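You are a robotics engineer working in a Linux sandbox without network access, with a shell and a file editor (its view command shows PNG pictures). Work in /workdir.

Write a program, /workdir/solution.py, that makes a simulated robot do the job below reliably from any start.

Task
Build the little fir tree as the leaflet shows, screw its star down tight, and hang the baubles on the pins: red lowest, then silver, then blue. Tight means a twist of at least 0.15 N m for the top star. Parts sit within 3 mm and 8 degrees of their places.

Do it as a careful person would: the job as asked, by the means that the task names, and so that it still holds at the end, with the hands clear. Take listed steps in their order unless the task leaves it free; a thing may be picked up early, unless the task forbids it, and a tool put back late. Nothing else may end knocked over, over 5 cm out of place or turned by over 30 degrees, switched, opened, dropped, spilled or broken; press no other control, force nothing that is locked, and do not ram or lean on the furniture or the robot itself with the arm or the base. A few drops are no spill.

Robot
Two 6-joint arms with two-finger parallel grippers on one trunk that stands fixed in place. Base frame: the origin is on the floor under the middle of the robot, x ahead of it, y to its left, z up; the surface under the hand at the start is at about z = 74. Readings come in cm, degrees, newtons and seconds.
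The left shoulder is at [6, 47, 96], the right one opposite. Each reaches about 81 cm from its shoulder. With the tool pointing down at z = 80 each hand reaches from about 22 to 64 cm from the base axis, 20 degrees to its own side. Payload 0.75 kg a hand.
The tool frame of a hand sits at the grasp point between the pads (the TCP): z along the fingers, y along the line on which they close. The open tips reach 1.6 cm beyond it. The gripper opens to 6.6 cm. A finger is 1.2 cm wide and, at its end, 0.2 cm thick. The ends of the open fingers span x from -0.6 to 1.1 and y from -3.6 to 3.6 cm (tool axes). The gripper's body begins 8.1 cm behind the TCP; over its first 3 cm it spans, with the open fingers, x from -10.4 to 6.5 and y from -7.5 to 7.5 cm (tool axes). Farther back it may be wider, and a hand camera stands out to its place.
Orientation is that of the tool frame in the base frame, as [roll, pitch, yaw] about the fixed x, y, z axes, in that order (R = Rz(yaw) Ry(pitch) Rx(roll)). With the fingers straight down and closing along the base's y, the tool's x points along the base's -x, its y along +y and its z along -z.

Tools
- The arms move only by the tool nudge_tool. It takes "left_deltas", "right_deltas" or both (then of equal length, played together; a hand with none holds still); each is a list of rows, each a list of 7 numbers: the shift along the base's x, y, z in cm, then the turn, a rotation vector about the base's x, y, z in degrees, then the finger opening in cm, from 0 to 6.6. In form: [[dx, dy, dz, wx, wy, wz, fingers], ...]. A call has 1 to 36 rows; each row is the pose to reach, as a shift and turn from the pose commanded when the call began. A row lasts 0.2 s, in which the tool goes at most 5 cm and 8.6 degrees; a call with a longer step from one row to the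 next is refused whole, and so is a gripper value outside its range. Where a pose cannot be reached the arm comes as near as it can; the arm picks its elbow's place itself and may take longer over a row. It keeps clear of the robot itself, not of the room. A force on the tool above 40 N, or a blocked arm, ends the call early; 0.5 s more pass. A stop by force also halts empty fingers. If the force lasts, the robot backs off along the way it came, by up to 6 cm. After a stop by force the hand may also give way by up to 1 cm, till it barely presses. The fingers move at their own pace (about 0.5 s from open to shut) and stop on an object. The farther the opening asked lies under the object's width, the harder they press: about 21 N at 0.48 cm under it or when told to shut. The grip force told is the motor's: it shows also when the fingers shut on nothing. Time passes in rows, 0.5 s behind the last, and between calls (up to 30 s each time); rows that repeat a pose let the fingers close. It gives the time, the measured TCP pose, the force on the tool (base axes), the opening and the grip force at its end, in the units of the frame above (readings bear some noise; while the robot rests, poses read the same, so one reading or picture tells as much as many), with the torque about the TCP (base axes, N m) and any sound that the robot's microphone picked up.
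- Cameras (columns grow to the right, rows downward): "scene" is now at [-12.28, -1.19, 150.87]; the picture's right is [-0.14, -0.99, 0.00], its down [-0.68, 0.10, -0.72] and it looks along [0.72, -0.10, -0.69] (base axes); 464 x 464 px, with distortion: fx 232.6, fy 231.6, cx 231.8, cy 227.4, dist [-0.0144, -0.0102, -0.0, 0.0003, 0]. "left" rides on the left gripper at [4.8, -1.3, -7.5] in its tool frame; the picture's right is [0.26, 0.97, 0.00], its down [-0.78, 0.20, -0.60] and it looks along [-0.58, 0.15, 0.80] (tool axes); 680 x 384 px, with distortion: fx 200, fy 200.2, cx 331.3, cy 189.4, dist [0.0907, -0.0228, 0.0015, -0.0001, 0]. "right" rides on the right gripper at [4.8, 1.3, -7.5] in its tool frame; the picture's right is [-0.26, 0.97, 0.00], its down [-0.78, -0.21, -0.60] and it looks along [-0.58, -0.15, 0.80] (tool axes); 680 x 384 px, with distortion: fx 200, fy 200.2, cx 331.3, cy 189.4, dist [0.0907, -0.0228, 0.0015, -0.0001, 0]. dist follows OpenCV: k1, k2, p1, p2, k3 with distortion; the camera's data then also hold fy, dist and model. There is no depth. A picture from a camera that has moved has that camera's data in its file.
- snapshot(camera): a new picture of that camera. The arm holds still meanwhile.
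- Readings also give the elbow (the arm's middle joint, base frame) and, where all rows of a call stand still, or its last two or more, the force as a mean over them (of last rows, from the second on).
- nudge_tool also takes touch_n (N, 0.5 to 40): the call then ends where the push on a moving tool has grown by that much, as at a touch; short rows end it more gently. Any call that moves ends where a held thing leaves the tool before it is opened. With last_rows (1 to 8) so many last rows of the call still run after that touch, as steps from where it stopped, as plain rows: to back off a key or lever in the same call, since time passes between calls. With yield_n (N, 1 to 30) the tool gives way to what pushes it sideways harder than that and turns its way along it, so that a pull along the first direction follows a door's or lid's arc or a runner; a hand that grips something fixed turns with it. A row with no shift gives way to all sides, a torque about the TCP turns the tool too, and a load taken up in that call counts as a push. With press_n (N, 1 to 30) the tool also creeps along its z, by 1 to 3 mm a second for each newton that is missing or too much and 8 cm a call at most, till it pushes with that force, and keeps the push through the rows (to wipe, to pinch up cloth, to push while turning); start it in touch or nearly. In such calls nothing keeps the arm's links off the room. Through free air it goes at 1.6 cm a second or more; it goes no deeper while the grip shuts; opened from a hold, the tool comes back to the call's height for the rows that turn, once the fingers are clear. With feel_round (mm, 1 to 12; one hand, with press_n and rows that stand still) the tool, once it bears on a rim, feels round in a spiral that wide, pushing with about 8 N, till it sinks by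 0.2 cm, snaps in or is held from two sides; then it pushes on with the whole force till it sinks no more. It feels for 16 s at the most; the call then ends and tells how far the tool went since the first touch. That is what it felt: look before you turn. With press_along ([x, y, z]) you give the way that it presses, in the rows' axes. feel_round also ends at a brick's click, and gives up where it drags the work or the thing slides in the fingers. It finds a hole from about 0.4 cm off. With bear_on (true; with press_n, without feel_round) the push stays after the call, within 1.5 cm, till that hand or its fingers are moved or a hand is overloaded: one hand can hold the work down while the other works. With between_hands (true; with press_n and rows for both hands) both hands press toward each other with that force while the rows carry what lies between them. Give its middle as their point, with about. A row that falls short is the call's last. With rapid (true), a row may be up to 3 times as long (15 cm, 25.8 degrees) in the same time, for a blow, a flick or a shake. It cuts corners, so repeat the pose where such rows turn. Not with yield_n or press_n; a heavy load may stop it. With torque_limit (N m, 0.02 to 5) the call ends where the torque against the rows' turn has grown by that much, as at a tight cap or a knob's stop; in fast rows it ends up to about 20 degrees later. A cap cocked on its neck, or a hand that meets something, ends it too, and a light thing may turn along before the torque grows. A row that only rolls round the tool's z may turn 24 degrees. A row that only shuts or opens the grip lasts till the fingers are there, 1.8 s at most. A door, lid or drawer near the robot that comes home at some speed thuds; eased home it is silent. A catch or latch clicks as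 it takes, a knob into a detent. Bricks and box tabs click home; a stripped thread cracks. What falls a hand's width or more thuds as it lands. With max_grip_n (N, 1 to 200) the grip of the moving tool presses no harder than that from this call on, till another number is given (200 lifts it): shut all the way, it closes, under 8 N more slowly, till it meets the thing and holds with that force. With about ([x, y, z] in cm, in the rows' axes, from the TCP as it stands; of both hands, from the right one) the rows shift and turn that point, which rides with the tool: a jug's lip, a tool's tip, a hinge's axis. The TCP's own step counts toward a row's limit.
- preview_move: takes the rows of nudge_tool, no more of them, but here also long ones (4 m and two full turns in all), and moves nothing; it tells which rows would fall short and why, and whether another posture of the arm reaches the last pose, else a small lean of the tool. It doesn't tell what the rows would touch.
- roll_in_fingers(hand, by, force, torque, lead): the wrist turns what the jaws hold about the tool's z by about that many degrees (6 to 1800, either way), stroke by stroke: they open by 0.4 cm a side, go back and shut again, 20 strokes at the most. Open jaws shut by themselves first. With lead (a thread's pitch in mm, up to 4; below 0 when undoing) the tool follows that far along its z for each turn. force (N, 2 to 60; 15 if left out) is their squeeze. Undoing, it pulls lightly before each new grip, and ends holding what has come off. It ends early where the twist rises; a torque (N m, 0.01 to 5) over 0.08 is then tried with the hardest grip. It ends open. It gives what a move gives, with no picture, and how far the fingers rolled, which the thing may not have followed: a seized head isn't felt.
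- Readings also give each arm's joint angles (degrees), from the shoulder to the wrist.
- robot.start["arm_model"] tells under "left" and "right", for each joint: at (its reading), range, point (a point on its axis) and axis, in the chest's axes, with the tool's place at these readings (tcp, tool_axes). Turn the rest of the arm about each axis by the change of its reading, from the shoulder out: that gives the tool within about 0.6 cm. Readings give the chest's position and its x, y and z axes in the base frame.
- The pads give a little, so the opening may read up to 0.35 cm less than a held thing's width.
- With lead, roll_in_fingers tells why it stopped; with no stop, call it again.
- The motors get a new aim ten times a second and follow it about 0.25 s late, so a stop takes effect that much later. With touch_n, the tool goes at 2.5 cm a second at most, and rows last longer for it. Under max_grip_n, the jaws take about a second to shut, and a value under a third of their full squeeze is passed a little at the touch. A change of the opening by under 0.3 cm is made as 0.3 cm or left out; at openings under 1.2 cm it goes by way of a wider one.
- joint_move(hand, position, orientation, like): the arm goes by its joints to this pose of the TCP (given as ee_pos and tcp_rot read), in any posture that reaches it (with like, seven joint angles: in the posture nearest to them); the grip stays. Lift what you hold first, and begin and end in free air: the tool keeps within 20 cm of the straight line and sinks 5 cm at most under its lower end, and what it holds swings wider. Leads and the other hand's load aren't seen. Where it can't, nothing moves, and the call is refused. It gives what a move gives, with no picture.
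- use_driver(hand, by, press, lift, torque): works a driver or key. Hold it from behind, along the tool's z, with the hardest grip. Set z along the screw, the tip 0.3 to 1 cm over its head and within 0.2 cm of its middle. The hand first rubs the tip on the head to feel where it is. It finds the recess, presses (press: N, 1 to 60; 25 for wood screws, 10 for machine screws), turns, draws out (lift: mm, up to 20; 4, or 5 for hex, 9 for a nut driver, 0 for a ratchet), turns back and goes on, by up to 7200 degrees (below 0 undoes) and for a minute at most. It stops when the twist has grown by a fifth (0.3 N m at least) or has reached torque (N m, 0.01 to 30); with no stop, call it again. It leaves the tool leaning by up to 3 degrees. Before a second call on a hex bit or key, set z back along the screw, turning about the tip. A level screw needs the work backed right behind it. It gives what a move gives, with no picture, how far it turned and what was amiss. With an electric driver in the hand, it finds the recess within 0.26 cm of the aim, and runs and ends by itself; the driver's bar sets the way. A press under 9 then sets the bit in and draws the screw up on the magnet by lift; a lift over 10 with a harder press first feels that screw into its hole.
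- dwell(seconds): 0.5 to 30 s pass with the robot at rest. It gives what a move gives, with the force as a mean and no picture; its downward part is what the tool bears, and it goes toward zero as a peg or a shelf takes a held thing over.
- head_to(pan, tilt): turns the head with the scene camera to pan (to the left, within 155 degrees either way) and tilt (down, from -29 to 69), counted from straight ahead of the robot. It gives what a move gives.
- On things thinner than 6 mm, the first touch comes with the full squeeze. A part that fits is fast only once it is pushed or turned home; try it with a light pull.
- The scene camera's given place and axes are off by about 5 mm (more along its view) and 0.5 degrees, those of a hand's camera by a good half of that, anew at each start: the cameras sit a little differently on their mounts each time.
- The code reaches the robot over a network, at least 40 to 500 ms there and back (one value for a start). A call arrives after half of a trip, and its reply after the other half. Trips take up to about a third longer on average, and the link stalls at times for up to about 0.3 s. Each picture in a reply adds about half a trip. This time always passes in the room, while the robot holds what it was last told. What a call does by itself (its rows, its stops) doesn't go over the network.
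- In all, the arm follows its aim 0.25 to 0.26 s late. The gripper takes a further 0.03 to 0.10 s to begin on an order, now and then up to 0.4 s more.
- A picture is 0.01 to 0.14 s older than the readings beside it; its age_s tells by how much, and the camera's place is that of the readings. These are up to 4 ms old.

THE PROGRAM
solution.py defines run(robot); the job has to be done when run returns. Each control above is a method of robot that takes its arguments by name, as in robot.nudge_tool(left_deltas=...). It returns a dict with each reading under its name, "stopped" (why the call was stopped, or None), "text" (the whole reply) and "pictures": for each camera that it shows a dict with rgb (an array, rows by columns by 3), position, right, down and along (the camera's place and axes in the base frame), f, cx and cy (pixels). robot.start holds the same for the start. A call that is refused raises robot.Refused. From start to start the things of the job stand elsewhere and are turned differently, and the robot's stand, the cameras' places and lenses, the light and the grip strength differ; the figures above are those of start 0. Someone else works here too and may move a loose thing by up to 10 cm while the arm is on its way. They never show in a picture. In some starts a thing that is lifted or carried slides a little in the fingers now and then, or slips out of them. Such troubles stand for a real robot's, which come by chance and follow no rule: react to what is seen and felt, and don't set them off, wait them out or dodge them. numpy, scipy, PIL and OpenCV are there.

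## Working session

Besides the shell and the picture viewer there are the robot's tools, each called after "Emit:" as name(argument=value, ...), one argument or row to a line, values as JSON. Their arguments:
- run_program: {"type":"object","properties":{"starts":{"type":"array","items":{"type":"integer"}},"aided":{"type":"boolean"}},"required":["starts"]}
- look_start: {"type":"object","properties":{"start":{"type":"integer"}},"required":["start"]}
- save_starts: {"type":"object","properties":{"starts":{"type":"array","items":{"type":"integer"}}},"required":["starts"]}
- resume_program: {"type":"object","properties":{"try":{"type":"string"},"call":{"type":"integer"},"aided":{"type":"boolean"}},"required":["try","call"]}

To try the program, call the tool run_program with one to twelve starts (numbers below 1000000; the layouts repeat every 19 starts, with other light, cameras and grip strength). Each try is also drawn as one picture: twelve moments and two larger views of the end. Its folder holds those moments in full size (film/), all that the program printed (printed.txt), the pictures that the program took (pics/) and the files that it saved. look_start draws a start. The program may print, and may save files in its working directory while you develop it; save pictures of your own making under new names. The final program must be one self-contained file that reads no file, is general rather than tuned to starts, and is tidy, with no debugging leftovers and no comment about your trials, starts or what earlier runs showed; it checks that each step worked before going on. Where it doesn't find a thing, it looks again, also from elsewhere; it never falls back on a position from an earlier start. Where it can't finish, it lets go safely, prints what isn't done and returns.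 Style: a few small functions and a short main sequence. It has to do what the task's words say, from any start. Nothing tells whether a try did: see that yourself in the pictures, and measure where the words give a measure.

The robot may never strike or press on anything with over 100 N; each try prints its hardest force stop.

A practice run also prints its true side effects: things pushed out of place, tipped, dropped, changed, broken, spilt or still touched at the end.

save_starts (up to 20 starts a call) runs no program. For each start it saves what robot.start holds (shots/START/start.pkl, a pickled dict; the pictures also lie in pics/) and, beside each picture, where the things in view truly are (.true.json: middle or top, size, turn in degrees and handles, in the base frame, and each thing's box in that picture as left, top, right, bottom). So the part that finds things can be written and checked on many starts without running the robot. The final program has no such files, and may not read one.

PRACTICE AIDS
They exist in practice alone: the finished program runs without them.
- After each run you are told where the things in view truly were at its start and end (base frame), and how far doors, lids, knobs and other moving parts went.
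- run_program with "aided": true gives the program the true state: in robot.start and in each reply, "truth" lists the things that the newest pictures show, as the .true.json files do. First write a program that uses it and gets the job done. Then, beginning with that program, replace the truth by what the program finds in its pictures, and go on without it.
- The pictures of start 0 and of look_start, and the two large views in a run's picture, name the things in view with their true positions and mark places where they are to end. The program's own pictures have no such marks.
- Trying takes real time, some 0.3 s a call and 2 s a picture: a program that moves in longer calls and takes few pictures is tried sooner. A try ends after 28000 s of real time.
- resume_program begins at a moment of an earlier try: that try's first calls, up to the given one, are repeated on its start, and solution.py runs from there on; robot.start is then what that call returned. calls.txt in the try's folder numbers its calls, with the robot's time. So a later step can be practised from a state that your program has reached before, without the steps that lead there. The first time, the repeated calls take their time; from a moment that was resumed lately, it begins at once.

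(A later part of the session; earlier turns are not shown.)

```bash
cd /workdir; cat w/src/10_core.py w/src/15_room.py
```

```text
"""Builds the fir tree, screws its star down and hangs the baubles.

The arms first calibrate themselves from their own pictures. From then on all
poses are true ones: 4x4 matrices in the base frame, in cm and degrees.
"""
import itertools
import warnings
from dataclasses import dataclass

import cv2
import numpy as np
from scipy.spatial import ConvexHull
from scipy.spatial.distance import cdist
from scipy.spatial.transform import Rotation

X, Y, Z = np.eye(3)
OPEN = 6.6
RANDOM = np.random.default_rng(0)


class Trouble(Exception):
    """A step did not work."""


# ---------------------------------------------------------------- geometry

def unit(v):
    return v / (np.linalg.norm(v, axis=-1, keepdims=True) + 1e-12)


def length(v):
    return np.linalg.norm(v, axis=-1)


def angle(a, b):
    return np.degrees(np.arccos(np.clip((unit(a) * unit(b)).sum(-1), -1, 1)))


def heading(v):
    return np.degrees(np.arctan2(v[..., 1], v[..., 0]))


def wrap(degrees, period=360):
    return (degrees + period / 2) % period - period / 2


def shift(v):
    pose = np.zeros(np.shape(v)[:-1] + (4, 4)) + np.eye(4)
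    pose[..., :3, 3] = v
    return pose


def turn(vector):
    """The pose that turns by a rotation vector."""
    pose = shift(np.zeros(np.shape(vector)))
    matrix = Rotation.from_rotvec(np.reshape(vector, (-1, 3)), degrees=True).as_matrix()
    pose[..., :3, :3] = matrix.reshape(pose.shape[:-2] + (3, 3))
    return pose


def spin(axis, degrees):
    """The pose that turns about the x (0), y (1) or z (2) axis."""
    radians = np.radians(degrees)
    pose = np.zeros(np.shape(degrees) + (4, 4)) + np.eye(4)
    i, j = (axis + 1) % 3, (axis + 2) % 3
    pose[..., i, i] = pose[..., j, j] = np.cos(radians)
    pose[..., j, i], pose[..., i, j] = np.sin(radians), -np.sin(radians)
    return pose


def place(pose):
    return pose[..., :3, 3]


def rotation_of(pose):
    return Rotation.from_matrix(pose[..., :3, :3]).as_rotvec(degrees=True)


def inverse(pose):
    back = np.zeros_like(pose) + np.eye(4)
    back[..., :3, :3] = np.swapaxes(pose[..., :3, :3], -1, -2)
    back[..., :3, 3] = -np.einsum('...ij,...i->...j', pose[..., :3, :3], place(pose))
    return back


def carry(pose, points):
    return points @ np.swapaxes(pose[..., :3, :3], -1, -2) + place(pose)[..., None, :]


def moved(pose, by):
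    """The pose shifted by by[:3] and turned about its own origin by by[3:]."""
    by = np.asarray(by, float)
    return shift(place(pose) + by[..., :3]) @ turn(by[..., 3:]) @ shift(-place(pose)) @ pose


def difference(pose, origin):
    """What `moved` needs to take origin to pose."""
    return np.r_[place(pose) - place(origin), rotation_of(pose @ inverse(origin))]


def pointing(towards, pitch, roll=0.0):
    """A tool heading `towards`, `pitch` below level, with its camera on the near side."""
    return spin(2, towards) @ spin(1, 90.0 + np.asarray(pitch)) @ spin(2, roll)


def upright(position, yaw=0.0):
    return shift(position) @ spin(2, yaw)


def between(a, b, spacing):
    count = max(1, int(round(length(np.subtract(b, a)) / spacing)))
    return a + np.outer((np.arange(count) + 0.5) / count, np.subtract(b, a))


def circle(radius, z, count=24):
    a = np.linspace(0, 2 * np.pi, count, endpoint=False)
    return np.c_[radius * np.cos(a), radius * np.sin(a), np.full(count, float(z))]


def with_radius(points, radius):
    return np.concatenate([points, np.broadcast_to(radius, points.shape[:-1])[..., None]], -1)


def grid(*axes):
    return np.stack(np.meshgrid(*axes, indexing='ij'), -1).reshape(-1, len(axes))


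# -------------------------------------------------------------------- arms

class Arm:
    """One arm. Joint vectors are motor readings; `offsets` make them true angles."""

    UPPER, FORE, HAND, BEND = 30.59, 30.0, 19.97, 11.31
    LOW = np.array([-170, -60, 24, -160, 14, -168])
    HIGH = np.array([170, 66, 172, 160, 120, 168])

    def __init__(self, robot, side):
        self.robot, self.side = robot, side
        self.sign = 1 if side == 'left' else -1
        waist = robot.start['arm_model'][side]['point'][1]
        self.shoulder = np.add(waist, robot.start['chest position'])
        self.offsets, self.level = np.zeros(6), np.eye(4)
        self.take(robot.start)
        self.aim = self.reading
        self.goal = self.joints
        self.opening = OPEN
        self.given_mount = inverse(self.reading) @ camera_pose(robot.start['pictures'][side])
        self.mount = self.given_mount

    def forward(self, q):
        q = np.moveaxis(np.asarray(q, float), -1, 0)
        elbow = shift(self.shoulder) @ spin(2, -self.sign * q[0]) @ spin(1, q[1] + self.BEND) @ shift(self.UPPER * Z)
        wrist = elbow @ spin(1, q[2] - self.BEND) @ shift(self.FORE * Z) @ spin(2, -self.sign * q[3])
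        return wrist @ spin(1, q[4]) @ spin(2, -self.sign * q[5]) @ shift(self.HAND * Z)

    def backward(self, pose):
        wrist = place(pose) - self.HAND * pose[..., :3, 2] - self.shoulder
        span, waist = length(wrist), heading(wrist)
        a, b = self.UPPER, self.FORE
        elbow = np.degrees(np.arccos(np.clip((span ** 2 - a * a - b * b) / (2 * a * b), -1, 1)))
        lift = np.degrees(np.arccos(np.clip((span ** 2 + a * a - b * b) / (2 * a * span), -1, 1)))
        lean = angle(wrist, Z) - lift
        m = spin(1, -lean - elbow) @ spin(2, -waist) @ pose
        twist, roll = heading(m[..., :3, 2]), heading(m[..., 2, :3] * [-1, 1, 1])
        return np.stack([-self.sign * waist, lean - self.BEND, elbow + self.BEND,
                         -self.sign * twist, angle(m[..., :3, 2], Z), -self.sign * roll], -1)

    def pose_at(self, q):
        return self.level @ self.forward(q + self.offsets)

    def solve(self, pose):
        return self.backward(inverse(self.level) @ pose) - self.offsets

    def slack(self, pose):
        """Degrees left to the nearest joint limit; negative where out of reach."""
        q = self.solve(pose)
        return np.minimum(q - self.LOW, self.HIGH - q).min(-1)

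    def links(self, poses):
        """Balls that cover the forearm and the outer half of the upper arm."""
        q = self.solve(poses)
        elbow = place(shift(self.shoulder) @ spin(2, -self.sign * q[..., 0]) @ spin(1, q[..., 1] + self.BEND) @ shift(self.UPPER * Z))
        wrist = place(poses) - self.HAND * poses[..., :3, 2]
        points = [elbow + t * (wrist - elbow) for t in np.linspace(0, 1, 7)] + [elbow + t * (self.shoulder - elbow) for t in (0.2, 0.4)]
        return with_radius(np.stack(points, -2), 4.0)

    def bearing(self, point):
        return heading(point - self.shoulder)

    @property
    def pose(self):
        return self.pose_at(self.joints)

    def take(self, reply):
        side = self.side
        self.reading = shift(reply[side + '_ee_pos'])
        self.reading[:3, :3] = Rotation.from_euler('xyz', reply[side + '_tcp_rot'], degrees=True).as_matrix()
        self.joints = self.backward(self.reading)
        self.force = np.array(reply[side + '_force'])
        self.torque = np.array(reply[side + '_torque'])
        self.width = reply[side + '_grip_width']

    def command(self, q, travel):
        """The joint aim that makes up for sag, and for friction against `travel`."""
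        reach = length((place(self.forward(q) @ shift(-self.HAND * Z)) - self.shoulder)[:2])
        sag = np.array([0, 0.026 * reach, 0.35, 0, 0.05, 0])
        friction = np.array([0.14, 0.0175 * reach, 0.3, 0.18, 0.24, 0.12])
        return q - sag + friction * np.clip(travel / 0.1, -1, 1)

    def aims(self, path):
        """The poses to command, one a row, along a list of joint vectors."""
        aims, last, travel = [self.aim], self.joints, np.zeros(6)
        for q in path:
            if np.any(q != last):
                travel = q - last
            by = difference(self.forward(self.command(q, travel)), aims[-1])
            count = int(max(length(by[:3]) / 4.7, length(by[3:]) / 8.2)) + 1
            aims += [moved(aims[-1], by * (k + 1) / count) for k in range(count)]
            last = q
        return aims[1:]

    def follow(self, path, **options):
        """Runs along a list of joint vectors; returns why it stopped early, or None."""
        aims = self.aims(path)
        for first in range(0, len(aims), 36):
            piece = aims[first:first + 36]
            rows = [[*difference(aim, self.aim).tolist(), self.opening] for aim in piece]
            reply = self.robot.nudge_tool(**{self.side + '_deltas': rows}, **options)
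            self.take(reply)
            self.aim, self.goal = piece[-1], path[-1]
            if reply['stopped'] or f'{self.side} hand out of reach' in reply['text']:
                self.anchor()
                return reply['stopped'] or 'out of reach'
        return None

    def anchor(self):
        """Restarts the commanded pose from the measured one."""
        self.aim, self.goal = self.reading, self.joints

    def joint_path(self, q, detour=0.0, count=1):
        """Evenly timed joint vectors that lead to q, bulging out by `detour` on the way."""
        t = np.linspace(0, 1, 41)[:, None]
        way = self.goal + t * (q - self.goal) + (1 - (2 * t - 1) ** 4) * detour
        poses = self.forward(way)
        rows = np.maximum(length(np.diff(place(poses), axis=0)) / 3.0,
                          length(rotation_of(poses[1:] @ inverse(poses[:-1]))) / 5.5)
        clock = np.r_[0, np.cumsum(rows + 1e-6)]
        ticks = np.linspace(0, clock[-1], max(count, int(np.ceil(clock[-1]))) + 1)[1:]
        return np.array([np.interp(ticks, clock, joint) for joint in way.T]).T

    def line_path(self, poses, step=2.0):
        path, start = [], self.pose_at(self.goal)
        for pose in poses:
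            by = difference(pose, start)
            count = max(1, int(np.ceil(max(length(by[:3]) / step, length(by[3:]) / min(5.5, 4 * step)))))
            path += [self.solve(moved(start, by * (k + 1) / count)) for k in range(count)]
            start = pose
        return path

    def line(self, *poses, step=2.0, **options):
        return self.follow(self.line_path(poses, step), **options)

    def jump(self, pose):
        """Goes there by the robot's own joint move, which also fixes the commanded pose."""
        q = self.solve(pose)
        aim = self.forward(self.command(q, np.zeros(6)))
        euler = Rotation.from_matrix(aim[:3, :3]).as_euler('xyz', degrees=True)
        self.take(self.robot.joint_move(hand=self.side, position=place(aim).tolist(),
                                        orientation=euler.tolist(), like=np.insert(q, 2, 0).tolist()))
        self.aim, self.goal = aim, q

    def grip(self, opening, **options):
        self.opening = float(np.clip(opening, 0, OPEN))
        rows = [[0.0] * 6 + [self.opening]] * 2
        self.take(self.robot.nudge_tool(**{self.side + '_deltas': rows}, **options))

    def look(self):
        return View(self.robot.snapshot(camera=self.side)['pictures'][self.side], self)


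def camera_pose(picture):
    axes = np.array([picture['right'], picture['down'], picture['along']]).T
    pose = shift(picture['position'])
    pose[:3, :3] = Rotation.from_matrix(axes).as_matrix()
    return pose




# ------------------------------------------------------------------ solids

class Hull:
    """A convex solid."""

    def __init__(self, corners):
        self.hull = ConvexHull(corners)
        self.planes = np.unique(self.hull.equations.round(3), axis=0).astype(np.float32)

    def gap(self, points):
        flat = np.float32(points).reshape(-1, 3)
        return (self.planes[:, :3] @ flat.T + self.planes[:, 3:]).max(0).reshape(points.shape[:-1])

    def crossed(self, eye, rays, margin):
        """Which rays from the eye pass through it."""
        rates = rays @ self.planes[:, :3].T
        ranges = (margin - self.planes[:, :3] @ eye - self.planes[:, 3]) / (rates + 1e-9)
        return np.where(rates < 0, ranges, 0).max(-1) < np.where(rates >= 0, ranges, np.inf).min(-1)

    def wire(self, spacing):
        """Its corners, and points along its edges."""
        hull, points = self.hull, [self.hull.points[self.hull.vertices]]
        for face, others in enumerate(hull.neighbors):
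            for corner, other in enumerate(others):
                if other > face and angle(hull.equations[face, :3], hull.equations[other, :3]) > 25:
                    points.append(between(*hull.points[np.delete(hull.simplices[face], corner)], spacing))
        return np.concatenate(points)


def block(xs, ys, zs, pose=np.eye(4)):
    return Hull(carry(pose, grid(xs, ys, zs)))


FINGER = Hull(np.r_[grid([-0.15, 0.8], [0, 0.2], [1.6]), grid([-2, 2.05], [0.25, 2.15], [-3]),
                    grid([-2.8, 2.7], [0.35, 2.7], [-5]), grid([-2.2, 2.2], [0.2, 3.3], [-8.1])])
BODY = [block([-3.7, 3.1], [-7.5, 7.5], [-10, -8.1]),
        Hull(np.r_[grid([-10.4], [-2.3, 2.3], [-9.6]), grid([-11.6, 1.2], [-2.4, 2.4], [-13.3, -12])]),
        block([3, 6.5], [-2.5, 2.5], [-9, -6.5]),
        block([-4, 3], [-3, 3], [-23, -10])]
FINGER_WIRE = np.r_[FINGER.wire(2.5), [point for point in FINGER.wire(0.5) if point[2] > -1.5]]
BODY_WIRE = np.concatenate([hull.wire(4.0) for hull in BODY])


def hand_points(opening):
    finger = FINGER_WIRE + opening / 2 * Y
    return np.r_[finger, finger * [1, -1, 1], BODY_WIRE]


def hand_gap(poses, opening, balls):
    """How far a hand at each of these poses stays from the balls (x, y, z, radius)."""
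    local = carry(inverse(poses), balls[..., :3])
    local[..., 1] = np.abs(local[..., 1])
    gaps = [hull.gap(local) for hull in BODY] + [FINGER.gap(local - opening / 2 * Y)]
    return (np.min(gaps, 0) - balls[..., 3]).min(-1, initial=99)


def ball_gap(balls, others):
    spans = cdist(balls[..., :3].reshape(-1, 3), others[:, :3]) - others[:, 3]
    return (spans.min(-1, initial=99).reshape(balls.shape[:-1]) - balls[..., 3]).min(-1)


def carry_balls(poses, balls):
    return with_radius(carry(poses, balls[:, :3]), balls[:, 3])
```

```bash
cd /workdir; cat w/src/20_view.py w/src/30_shapes.py w/src/40_kinds.py
```

```text
# ---------------------------------------------------------------- pictures

class View:
    """A picture and where it was taken from; `arm` is given for a hand camera."""

    def __init__(self, picture, arm=None):
        self.arm, self.rgb, self.maps = arm, np.asarray(picture['rgb'], np.uint8), {}
        self.focal = np.array([picture['f'], picture['fy']])
        self.centre = np.array([picture['cx'], picture['cy']])
        self.distortion = np.array(picture['dist'], float)
        self.pose = camera_pose(picture)
        if arm:
            self.joints, self.width = arm.backward(self.pose @ inverse(arm.given_mount)), arm.width
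            self.locate()
        else:
            self.maps['clear'] = np.ones(self.rgb.shape[:2], np.uint8)

    def locate(self):
        self.pose = self.arm.pose_at(self.joints) @ self.arm.mount

    @property
    def eye(self):
        return place(self.pose)

    def project(self, points):
        local = (points - self.eye) @ self.pose[:3, :3]
        flat = local[..., :2] / np.maximum(local[..., 2:], 1e-3)
        r2 = (flat ** 2).sum(-1, keepdims=True)
        k1, k2, p1, p2, k3 = self.distortion
        inner = np.minimum(r2, 3.2)
        pixels = flat * (1 + inner * (k1 + inner * (k2 + inner * k3)) + 2 * (flat @ [p2, p1])[..., None]) + r2 * [p2, p1]
        return np.where(r2 < 3.2, pixels * self.focal + self.centre, -1000.0)

    def rays(self, pixels):
        """Directions of pixels in the camera's own frame."""
        flat = cv2.undistortPoints(((pixels - self.centre) / self.focal)[:, None], np.eye(3), self.distortion)
        return unit(np.c_[flat[:, 0], np.ones(len(pixels))])

    @property
    def clear(self):
        """1 where the hand's own fingers don't hide the view."""
        if 'clear' not in self.maps:
            height, width = self.rgb.shape[:2]
            rays = self.rays(grid(np.arange(0, height, 4) + 1.5, np.arange(0, width, 4) + 1.5)[:, ::-1])
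            lens, hidden = self.arm.mount, False
            for side in (1, -1):
                eye, ways = place(lens) * [1, side, 1] - self.width / 2 * Y, rays @ lens[:3, :3].T * [1, side, 1]
                hidden = hidden | FINGER.crossed(eye, ways, margin=0.12)
            self.maps['clear'] = cv2.resize(np.uint8(~hidden).reshape(-1, (width + 3) // 4), (width, height))
        return self.maps['clear']

    def sees(self, points):
        return sample(self.clear, self.project(points)) > 0

    @property
    def colours(self):
        """The smoothed picture, with a fourth channel that is 1 where the fingers don't hide it."""
        if 'colours' not in self.maps:
            self.maps['colours'] = np.dstack([cv2.GaussianBlur(np.float32(self.rgb), (0, 0), 0.6), self.clear])
        return self.maps['colours']

    @property
    def stains(self):
        """From 0 to 1: thin gold, dark spots and plain gold; the fourth channel marks clear pixels."""
        if 'stains' not in self.maps:
            logs = np.log(self.colours[..., :3] + 8)
            yellow, dark = logs[..., 1] - logs[..., 2], -logs[..., 0]
            wire = cv2.morphologyEx(yellow, cv2.MORPH_TOPHAT, np.ones((9, 9))) / 0.16 - 0.25
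            hole = cv2.morphologyEx(dark, cv2.MORPH_TOPHAT, np.ones((35, 35))) / 0.4 - 0.3
            stains = np.dstack([wire, hole, yellow / 0.3 - 1.3]).clip(0, 1)
            self.maps['stains'] = np.dstack([cv2.GaussianBlur(stains, (0, 0), 0.8), self.clear])
        return self.maps['stains']

    def edge_map(self, blur):
        """Edge strength as a vector at twice the edge normal's angle; the third channel marks clear pixels."""
        if blur not in self.maps:
            rgb = cv2.GaussianBlur(np.float32(self.rgb), (0, 0), 0.8)
            level = cv2.blur(rgb.mean(2), (5, 5)) + 25
            dx, dy = (cv2.Sobel(rgb, -1, k, 1 - k) / 8 for k in (1, 0))
            xx, xy, yy = ((a * b).sum(2) for a, b in ((dx, dx), (dx, dy), (dy, dy)))
            field = np.dstack([xx - yy, 2 * xy]) * (self.clear / (xx + yy + (0.05 * level) ** 2))[..., None]
            self.maps[blur] = np.dstack([cv2.GaussianBlur(field, (0, 0), blur) if blur else field, self.clear])
        return self.maps[blur]


def sample(image, pixels):
    """The image's values at these pixels; 0 outside it."""
    flat = np.float32(pixels).reshape(-1, 2)
    padded = np.resize(flat, (len(flat) // 512 + 1, 512, 2))
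    values = cv2.remap(image, padded, None, cv2.INTER_LINEAR)
    return values.reshape((-1,) + image.shape[2:])[:len(flat)].reshape(pixels.shape[:-1] + image.shape[2:])


# ------------------------------------------------------------- calibration

def match_features(views):
    """Pairs of sightings of one spot: two view numbers and two rays each."""
    sift = cv2.SIFT_create(1500, contrastThreshold=0.01, enable_precise_upscale=True)
    found = []
    for view in views:
        grey = cv2.cvtColor(view.rgb, cv2.COLOR_RGB2GRAY)
        spots, codes = sift.detectAndCompute(grey, view.clear.astype(np.uint8))
        codes = np.sqrt(codes / codes.sum(1, keepdims=True))
        found.append((view.rays(np.array([spot.pt for spot in spots])), codes))
    pairs = []
    for i, j in itertools.combinations(range(len(views)), 2):
        (rays_i, codes_i), (rays_j, codes_j) = found[i], found[j]
        gap = 1 - codes_i @ codes_j.T
        best, two = gap.argmin(1), np.partition(gap, 1, axis=1)[:, :2]
        keep = (two[:, 0] < 0.6 * two[:, 1]) & (gap.argmin(0)[best] == np.arange(len(best)))
        if keep.sum() >= 8:
            pairs.append(np.c_[np.tile([i, j], (keep.sum(), 1)), rays_i[keep], rays_j[best[keep]]])
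    return np.concatenate(pairs)


def sight_lines(views, pairs):
    poses = np.array([view.pose for view in views])
    first, second = poses[pairs[:, 0].astype(int)], poses[pairs[:, 1].astype(int)]
    return (place(first), np.einsum('nij,nj->ni', first[:, :3, :3], pairs[:, 2:5]),
            place(second), np.einsum('nij,nj->ni', second[:, :3, :3], pairs[:, 5:8]))


def miss(views, pairs):
    """By how many degrees each pair's lines of sight miss one another."""
    eye_a, a, eye_b, b = sight_lines(views, pairs)
    across_a, across_b = np.cross(eye_b - eye_a, a), np.cross(eye_b - eye_a, b)
    return np.degrees((across_a * b).sum(1) / np.hypot(length(across_a), length(across_b)))


def calibrate(arms, views):
    """Finds the joint offsets and camera mounts that make the pictures agree."""
    pairs = match_features(views)
    spread = np.tile([1.5, 0.7, 0.7, 3, 3, 3] + [0.3] * 6, 2)

    def apply(x):
        for arm, values in zip(arms, x.reshape(2, 12)):
            arm.offsets, arm.mount = values[:6], moved(arm.given_mount, values[6:])
        for view in views:
            view.locate()
        return miss(views, pairs)

    x = np.zeros(24)
    for scale in np.geomspace(3, 0.1, 10).tolist() + [0.1] * 6:
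        errors = apply(x)
        slopes = np.array([(apply(x + step) - errors) / 0.01 for step in 0.01 * np.eye(24)]).T
        weights = 1 / (1 + (errors / scale) ** 2) ** 2 / 0.3 ** 2
        x = x - np.linalg.solve(slopes.T @ (slopes * weights[:, None]) + np.diag(spread ** -2),
                                slopes.T @ (weights * errors) + x / spread ** 2)
    return pairs[np.abs(apply(x)) < 0.2]


# ------------------------------------------------------------------ shapes
# A shape is a list of edge samples. A row holds a point, the edge's direction, the
# normals of the two faces that meet there, a radius (for round bodies) and a weight.

def edges(points, directions, face=0.0, other=0.0, radius=0.0, weight=1.0):
    rows = np.zeros((len(points), 14))
    rows[:, 0:3], rows[:, 3:6], rows[:, 6:9], rows[:, 9:12] = points, unit(directions), face, other
    rows[:, 12], rows[:, 13] = radius, weight
    return rows


def rod(a, b, radius, spacing=0.3):
    points = between(a, b, spacing)
    return np.concatenate([edges(points, np.subtract(b, a), radius=r) for r in (radius, -radius)])


def ball(radius, count=40):
    return edges(np.zeros((count, 3)), directions(count), radius=radius)


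def directions(count):
    """Evenly spread unit vectors."""
    k = np.arange(count)
    z = 1 - (2 * k + 1) / count
    return np.c_[np.sqrt(1 - z * z) * np.cos(2.39996 * k), np.sqrt(1 - z * z) * np.sin(2.39996 * k), z]


def rim(radius, z, rise, other_rise, count=20, weight=1.0):
    """A circular edge between two faces whose normals rise by so many degrees."""
    out = circle(1, 0, count)
    faces = [out * np.cos(a) + Z * np.sin(a) for a in np.radians([rise, other_rise])]
    return edges(circle(radius, z, count), np.cross(Z, out), *faces, weight=weight)


def contour(corners, z, up, spacing, walls=True, weight=1.0):
    """The edges of a level face, given anticlockwise; `up` is 1 or -1."""
    corners = np.c_[corners, np.full(len(corners), z)]
    sides = zip(corners, np.roll(corners, -1, 0))
    return np.concatenate([edges(between(a, b, spacing), b - a, up * Z, unit(np.cross(b - a, Z)) if walls else up * Z,
                                 weight=weight) for a, b in sides])


def slab(corners, low, high, spacing):
    return np.r_[contour(corners, high, 1, spacing), contour(corners, low, -1, spacing)]


def posed(shape, pose):
    vectors = shape[:, 3:12].reshape(-1, 3) @ pose[:3, :3].T
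    return np.c_[carry(pose, shape[:, :3]), vectors.reshape(-1, 9), shape[:, 12:]]


def mirrored(half):
    """A full outline from its first quarter."""
    right = np.r_[np.array(half) * [1, -1], np.array(half)[::-1]]
    return np.r_[right, -right]


def outline(shape, poses, eye):
    """Where the edges show from `eye`: points, directions across and along them, and weights."""
    sight = unit(carry(inverse(poses), eye[None]) - shape[:, :3])
    facing = np.maximum((sight * shape[:, 6:9]).sum(-1), (sight * shape[:, 9:12]).sum(-1))
    weights = shape[:, 13] * ((facing > 0.05) | (shape[:, 12] != 0))
    across = unit(np.cross(shape[:, 3:6], sight))
    axes = np.swapaxes(poses[..., :3, :3], -1, -2)
    points = carry(poses, shape[:, :3] + shape[:, 12:13] * across)
    return points, across @ axes, np.cross(sight, across) @ axes, weights


def evidence(shape, poses, views, blur=0):
    """How well the pictures show the shape at each pose (up to 1), and how many views of it that rests on."""
    total, count = 0.0, 0.0
    for view in views:
        points, _, along, weights = outline(shape, poses, view.eye)
        pixels = view.project(points)
        run = unit(view.project(points + 0.05 * along) - pixels)
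        found = sample(view.edge_map(blur), pixels)
        weights = weights * found[..., 2] * np.minimum(1, 20 / length(points - view.eye)) ** 2
        match = found[..., 0] * (run[..., 1] ** 2 - run[..., 0] ** 2) - found[..., 1] * 2 * run[..., 0] * run[..., 1]
        total, count = total + (weights * match).sum(-1), count + weights.sum(-1)
    whole = 0.6 * shape[:, 13].sum()
    return total / (count + 0.4 * whole), count / whole


def marks(points, stain, normal=0.0):
    """Points that show a stain, on a face with this normal or from all sides."""
    return np.c_[points, np.broadcast_to(normal, np.shape(points)), np.tile(np.eye(3)[stain], (len(points), 1))]


def staining(spots, poses, views):
    """How much of the marks the pictures show at each pose, from 0 to 1."""
    total, count = 0.0, 0.0
    for view in views:
        points = carry(poses, spots[:, :3])
        facing = (unit(carry(inverse(poses), view.eye[None]) - spots[:, :3]) * spots[:, 3:6]).sum(-1)
        found = sample(view.stains, view.project(points))
        weights = np.where(spots[:, 3:6].any(1), facing > 0.25, 1) * found[..., 3] * np.minimum(1, 20 / length(points - view.eye)) ** 2
        total, count = total + (weights * (found[..., :3] * spots[:, 6:]).sum(-1)).mean(-1), count + weights.mean(-1)
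    return (total + 0.05) / (count + 0.1)


def edge_offsets(shape, pose, view, reach):
    """For each edge in sight: its point, the way across it, how far that way it is seen, and a weight."""
    points, across, along, weights = outline(shape, pose, view.eye)
    pixel = length(points - view.eye) / view.focal[0]
    steps = np.maximum(reach, 1.8 * pixel)[:, None] * np.linspace(-1.5, 1.5, 25)
    probes = points[:, None] + steps[..., None] * across[:, None]
    colours = sum(sample(view.colours, view.project(probes + (k * pixel[:, None] * along)[:, None])) for k in (-1, 0, 1)) / 3
    slope = length(colours[:, 2:, :3] - colours[:, :-2, :3]) * (colours[:, 2:, 3] * colours[:, :-2, 3] > 0.99)
    slope *= (pixel / (steps[:, 2] - steps[:, 0]))[:, None] / (colours[:, 10:15, :3].mean((1, 2))[:, None] + 25)
    inner = slope[:, 1:-1]
    peaks = (inner > slope[:, :-2]) & (inner >= slope[:, 2:]) & (slope[:, :-2] * slope[:, 2:] > 0)
    merit = peaks * inner / (inner + 0.06) * np.exp(-np.linspace(-1.25, 1.25, 21) ** 2)
    row, best = np.arange(len(points)), merit.argmax(1)
    before, top, after = (slope[row, best + k] for k in range(3))
    fine = 0.5 * (after - before) / np.maximum(2 * top - before - after, 1e-6)
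    offsets = steps[row, best + 2] + fine * (steps[:, 1] - steps[:, 0])
    weights = weights * merit[row, best] ** 2 / pixel ** 2
    keep = weights > 0
    return points[keep], across[keep], offsets[keep], weights[keep]


def fit(shape, pose, views, spread=(1, 1, 1, 30, 30, 30), reach=0.5, rounds=10):
    """Moves the pose until the shape's edges lie on those in the pictures, within about `spread` of the guess."""
    guess, stiffness = pose, np.asarray(spread, float) ** -2.0
    for tolerance in np.geomspace(reach, 0.08, rounds):
        points, across, offsets, weights = map(np.concatenate, zip(*[edge_offsets(shape, pose, view, tolerance) for view in views]))
        slopes = np.c_[across, np.radians(np.cross(points - place(pose), across))]
        strain, step = difference(pose, guess), np.zeros(6)
        for scale in (1.0, 0.5, 0.35):
            trust = 0.2 * weights / (1 + ((offsets - slopes @ step) / (scale * tolerance)) ** 2)
            step = np.linalg.solve(slopes.T @ (slopes * trust[:, None]) + np.diag(stiffness),
                                   slopes.T @ (trust * offsets) - stiffness * strain)
        pose = moved(pose, step)
    return pose




# ------------------------------------------------------------------- parts

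TABLE, BOARD = 74.0, 74.8
POT, POST, STUD = 4.0, 18.2, 19.8
STAR_FOOT, RING, PIN_SLOPE = 2.75, 2.4, 20
WIRE, DARK, GOLD = range(3)


@dataclass(eq=False)
class Grip:
    """A way to take a part: across its axis at the height `anchor`, from one of so many sides, within these angles."""
    width: float
    anchor: float = 0.0
    sides: int = 360
    pitches: tuple = (0, 360)
    rolls: tuple = (0, 0)
    depths: tuple = (0.3, 1.25)
    pad: float = 0.28

    @property
    def opening(self):
        return self.width + 1.3

    def grasps(self, u):
        """Tool poses in the part's frame, from rows of four numbers between 0 and 1."""
        side = 360 / self.sides * np.floor(self.sides * u[:, 0])
        pitch, roll, depth = (np.interp(u[:, k + 1], [0, 1], span) for k, span in enumerate((self.pitches, self.rolls, self.depths)))
        return shift(self.anchor * Z) @ pointing(side, pitch, roll) @ shift(-self.pad * X - depth[:, None] * Z)


@dataclass(eq=False)
class Kind:
    """A sort of part, with z along the way it stands on the tree."""
    name: str
    tint: tuple                 # its colour as log(red / green), log(blue / green)
    shape: np.ndarray           # its edges
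    blob: np.ndarray            # edges that look alike however it lies
    core: np.ndarray            # points that show its colour
    balls: np.ndarray           # balls that cover it
    tilts: tuple                # the ways it may lie
    heights: tuple              # how high its origin may lie above the floor
    grip: Grip
    rise: float = 0.0           # how far it reaches below its origin when upright
    marks: np.ndarray = None
    reach: float = 0.0          # a bough's half length

    def shown(self, poses, views, blur=0):
        """How well its edges and marks show at each pose."""
        score = evidence(self.shape, poses, views, blur)[0]
        return score if self.marks is None else 0.65 * score + 0.35 * staining(self.marks, poses, views)

    def likeness(self, tints):
        return np.exp(-(length(tints - self.tint) / (0.17 + 0.3 * length(self.tint))) ** 2)


def stand_kind():
    square = mirrored([[0.444, 0.444]])
    post = [edges(between([x, y, 5], [x, y, POST], 0.8), Z, np.sign(x) * X, np.sign(y) * Y) for x, y in square]
    pot = rim(5.85, POT - 0.08, 0, 90, 40)
    top = [contour(square, POST, 1, 0.3), rod(18.8 * Z, 19.6 * Z, 0.28, 0.15), rim(0.2, STUD, 90, 45, 8)]
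    balls = np.r_[with_radius(between(POT * Z, STUD * Z, 0.8), 0.6), with_radius(circle(4.9, 3, 24), 1.1),
                  with_radius(np.r_[circle(3.1, 2.5, 12), circle(1.2, 2.5, 4)], 1.6)]
    return Kind('stand', (0.84, 0.03), np.concatenate([pot] + post + top), pot, circle(4, POT, 8), balls, (0,), (0,),
                Grip(0.89, anchor=7.0, sides=4, pitches=(35, 50), depths=(0, 0.3)))


def sleeve_kind():
    ends = [np.r_[rim(0.65, 1.3 * s, 90 * s, 90 * s, 16), rim(1.5, 1.3 * s, 90 * s, 0, 24)] for s in (1, -1)]
    balls = with_radius(np.r_[circle(0.9, 0.7, 8), circle(0.9, -0.7, 8)], 0.75)
    return Kind('sleeve', (0.33, -0.22), np.concatenate([rod(-1.3 * Z, 1.3 * Z, 1.5)] + ends), ball(1.65),
                circle(1, 0, 4), balls, (0, 30, 90), (1.3, 1.7, 2.1), Grip(3.0), 1.3)


def bead_kind():
    ends = [np.r_[rim(0.65, 0.9 * s, 90 * s, 90 * s, 16, 1.5), rim(0.95, 0.9 * s, 90 * s, 40 * s, weight=0.6),
                  rim(1.25, 0.485 * s, 40 * s, 0, weight=0.8)] for s in (1, -1)]
    return Kind('bead', (0.25, -0.32), np.concatenate([rod(-0.48 * Z, 0.48 * Z, 1.25)] + ends), ball(1.25),
                circle(0.9, 0, 4), with_radius(circle(0.4, 0, 6), 0.9), (0, 45, 90), (0.9, 1.3, 1.7), Grip(2.5), 0.9,
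                np.concatenate([marks(circle(0.35, 0.9 * s, 5), DARK, s * Z) for s in (1, -1)]))


def bough_kind(name, reach, pinned):
    widths = np.array([[1.4, 1.5], [0.6 * reach, 1.26], [reach, 0.6]])
    snow = [[0.8 * reach, 0], [0.714 * reach, -0.84], [reach - 0.15, -0.5], [reach - 0.15, 0.5], [0.714 * reach, 0.84]]
    end = contour(snow, 0.5, 1, 0.4, walls=False)
    along = np.linspace(0.5 - reach, reach - 0.5, int(2 * reach))
    inset = np.interp(np.abs(along), *widths.T) - 0.55
    balls = with_radius(np.concatenate([np.c_[along, side * inset, 0 * along] for side in (-1, 1)]), 0.62)
    if pinned:
        pin = [reach + 0.2, 0, -0.04], [reach + 1.7, 0, 0.5]
        end = np.r_[end, rod(*pin, 0.135, 0.4)]
        balls = np.r_[balls, with_radius(np.r_[between(*pin, 0.4), between(*pin, 0.4) * [-1, 1, 1]], 0.25)]
    hole = contour(mirrored([[0.47, 0.47]]), 0.5, 1, 0.25, walls=False)
    shape = np.r_[slab(mirrored(widths), -0.5, 0.5, 0.8), hole, end, posed(end, spin(2, 180))]
    return Kind(name, (-0.4, -0.22), shape, rim(0.52, 0.5, 90, 90, 16), circle(1, 0.3, 6), balls, (0, 18), (0.5, 0.9, 1.3, 1.7, 2.1),
                Grip(3.0, sides=2, pitches=(30, 150), depths=(0.7, 1.3)), 0.5, reach=reach)


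def star_kind():
    corners = circle(1, 0, 20)[(5 + 2 * np.arange(10)) % 20, :2] * np.tile([[2.3], [1.15]], (5, 1))
    plate = posed(slab(corners, -0.4, 0.4, 0.38), spin(0, 90))
    plate = plate[(plate[:, 2] > -1) | (np.abs(plate[:, 0]) > 1.22)]
    collar = np.r_[rim(1.2, 0, -90, 0, 24), rim(1.2, 1.2, 0, 45, 24, 0.6), rod(0.1 * Z, 1.1 * Z, 1.2), rim(0.31, 0, -90, -90, 10)]
    points = np.c_[corners[::2, 0], np.zeros(5), corners[::2, 1]]
    balls = np.r_[with_radius(0.85 * points, 0.45), with_radius(0.4 * points, 0.7), with_radius(circle(0.6, -2.15, 6), 0.7)]
    return Kind('star', (0.2, -0.9), np.r_[plate, posed(collar, shift(-STAR_FOOT * Z))], None,
                0.4 * points, balls, (0, 90, 92, 102), (0.7, 1.2, 1.7), Grip(2.7, anchor=-2.15), STAR_FOOT,
                marks(np.r_[0.7 * points, circle(0.8, -2.3, 5)], GOLD))


def bauble_kind(colour, tint):
    loop = circle(1, 0, 20)
    ring = np.concatenate([edges(0.75 * loop, np.cross(Z, loop), radius=r) for r in (0.09, -0.09)])
    shape = np.r_[ball(1.29), rod(1.3 * Z, 1.6 * Z, 0.375, 0.15), rim(0.375, 1.6, 90, 0, 10), posed(ring, shift(RING * Z) @ spin(1, 90))]
    balls = np.r_[[[0, 0, 0, 1.3]], with_radius(carry(shift(RING * Z) @ spin(1, 90), circle(0.65, 0, 8)), 0.25)]
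    return Kind(colour + ' bauble', tint, shape, ball(1.29), circle(0.8, 0, 4), balls, (0, 80, 112, 140), (1.3, 1.7, 2.1),
                Grip(2.6, rolls=(0, 360)), 1.3, marks(carry(shift(RING * Z) @ spin(1, 90), 0.75 * loop), WIRE))


STAND, SLEEVE, BEAD, STAR = stand_kind(), sleeve_kind(), bead_kind(), star_kind()
BOUGHS = [bough_kind('longest bough', 10.5, True), bough_kind('long bough', 8.9, True), bough_kind('medium bough', 7.3, True),
          bough_kind('short bough', 5.5, False), bough_kind('shortest bough', 3.7, False)]
BAUBLES = [bauble_kind('red', (1.9, 0.2)), bauble_kind('silver', (0.07, -0.02)), bauble_kind('blue', (-0.86, 0.54))]
STACK = [SLEEVE, BOUGHS[0], BEAD, BOUGHS[1], BEAD, BOUGHS[2], BEAD, BOUGHS[3], BEAD, BOUGHS[4]]
BY_PLATE = Grip(0.8, anchor=0.3, sides=2, pitches=(90, 90), depths=(0.5, 0.7), pad=0.0)
```

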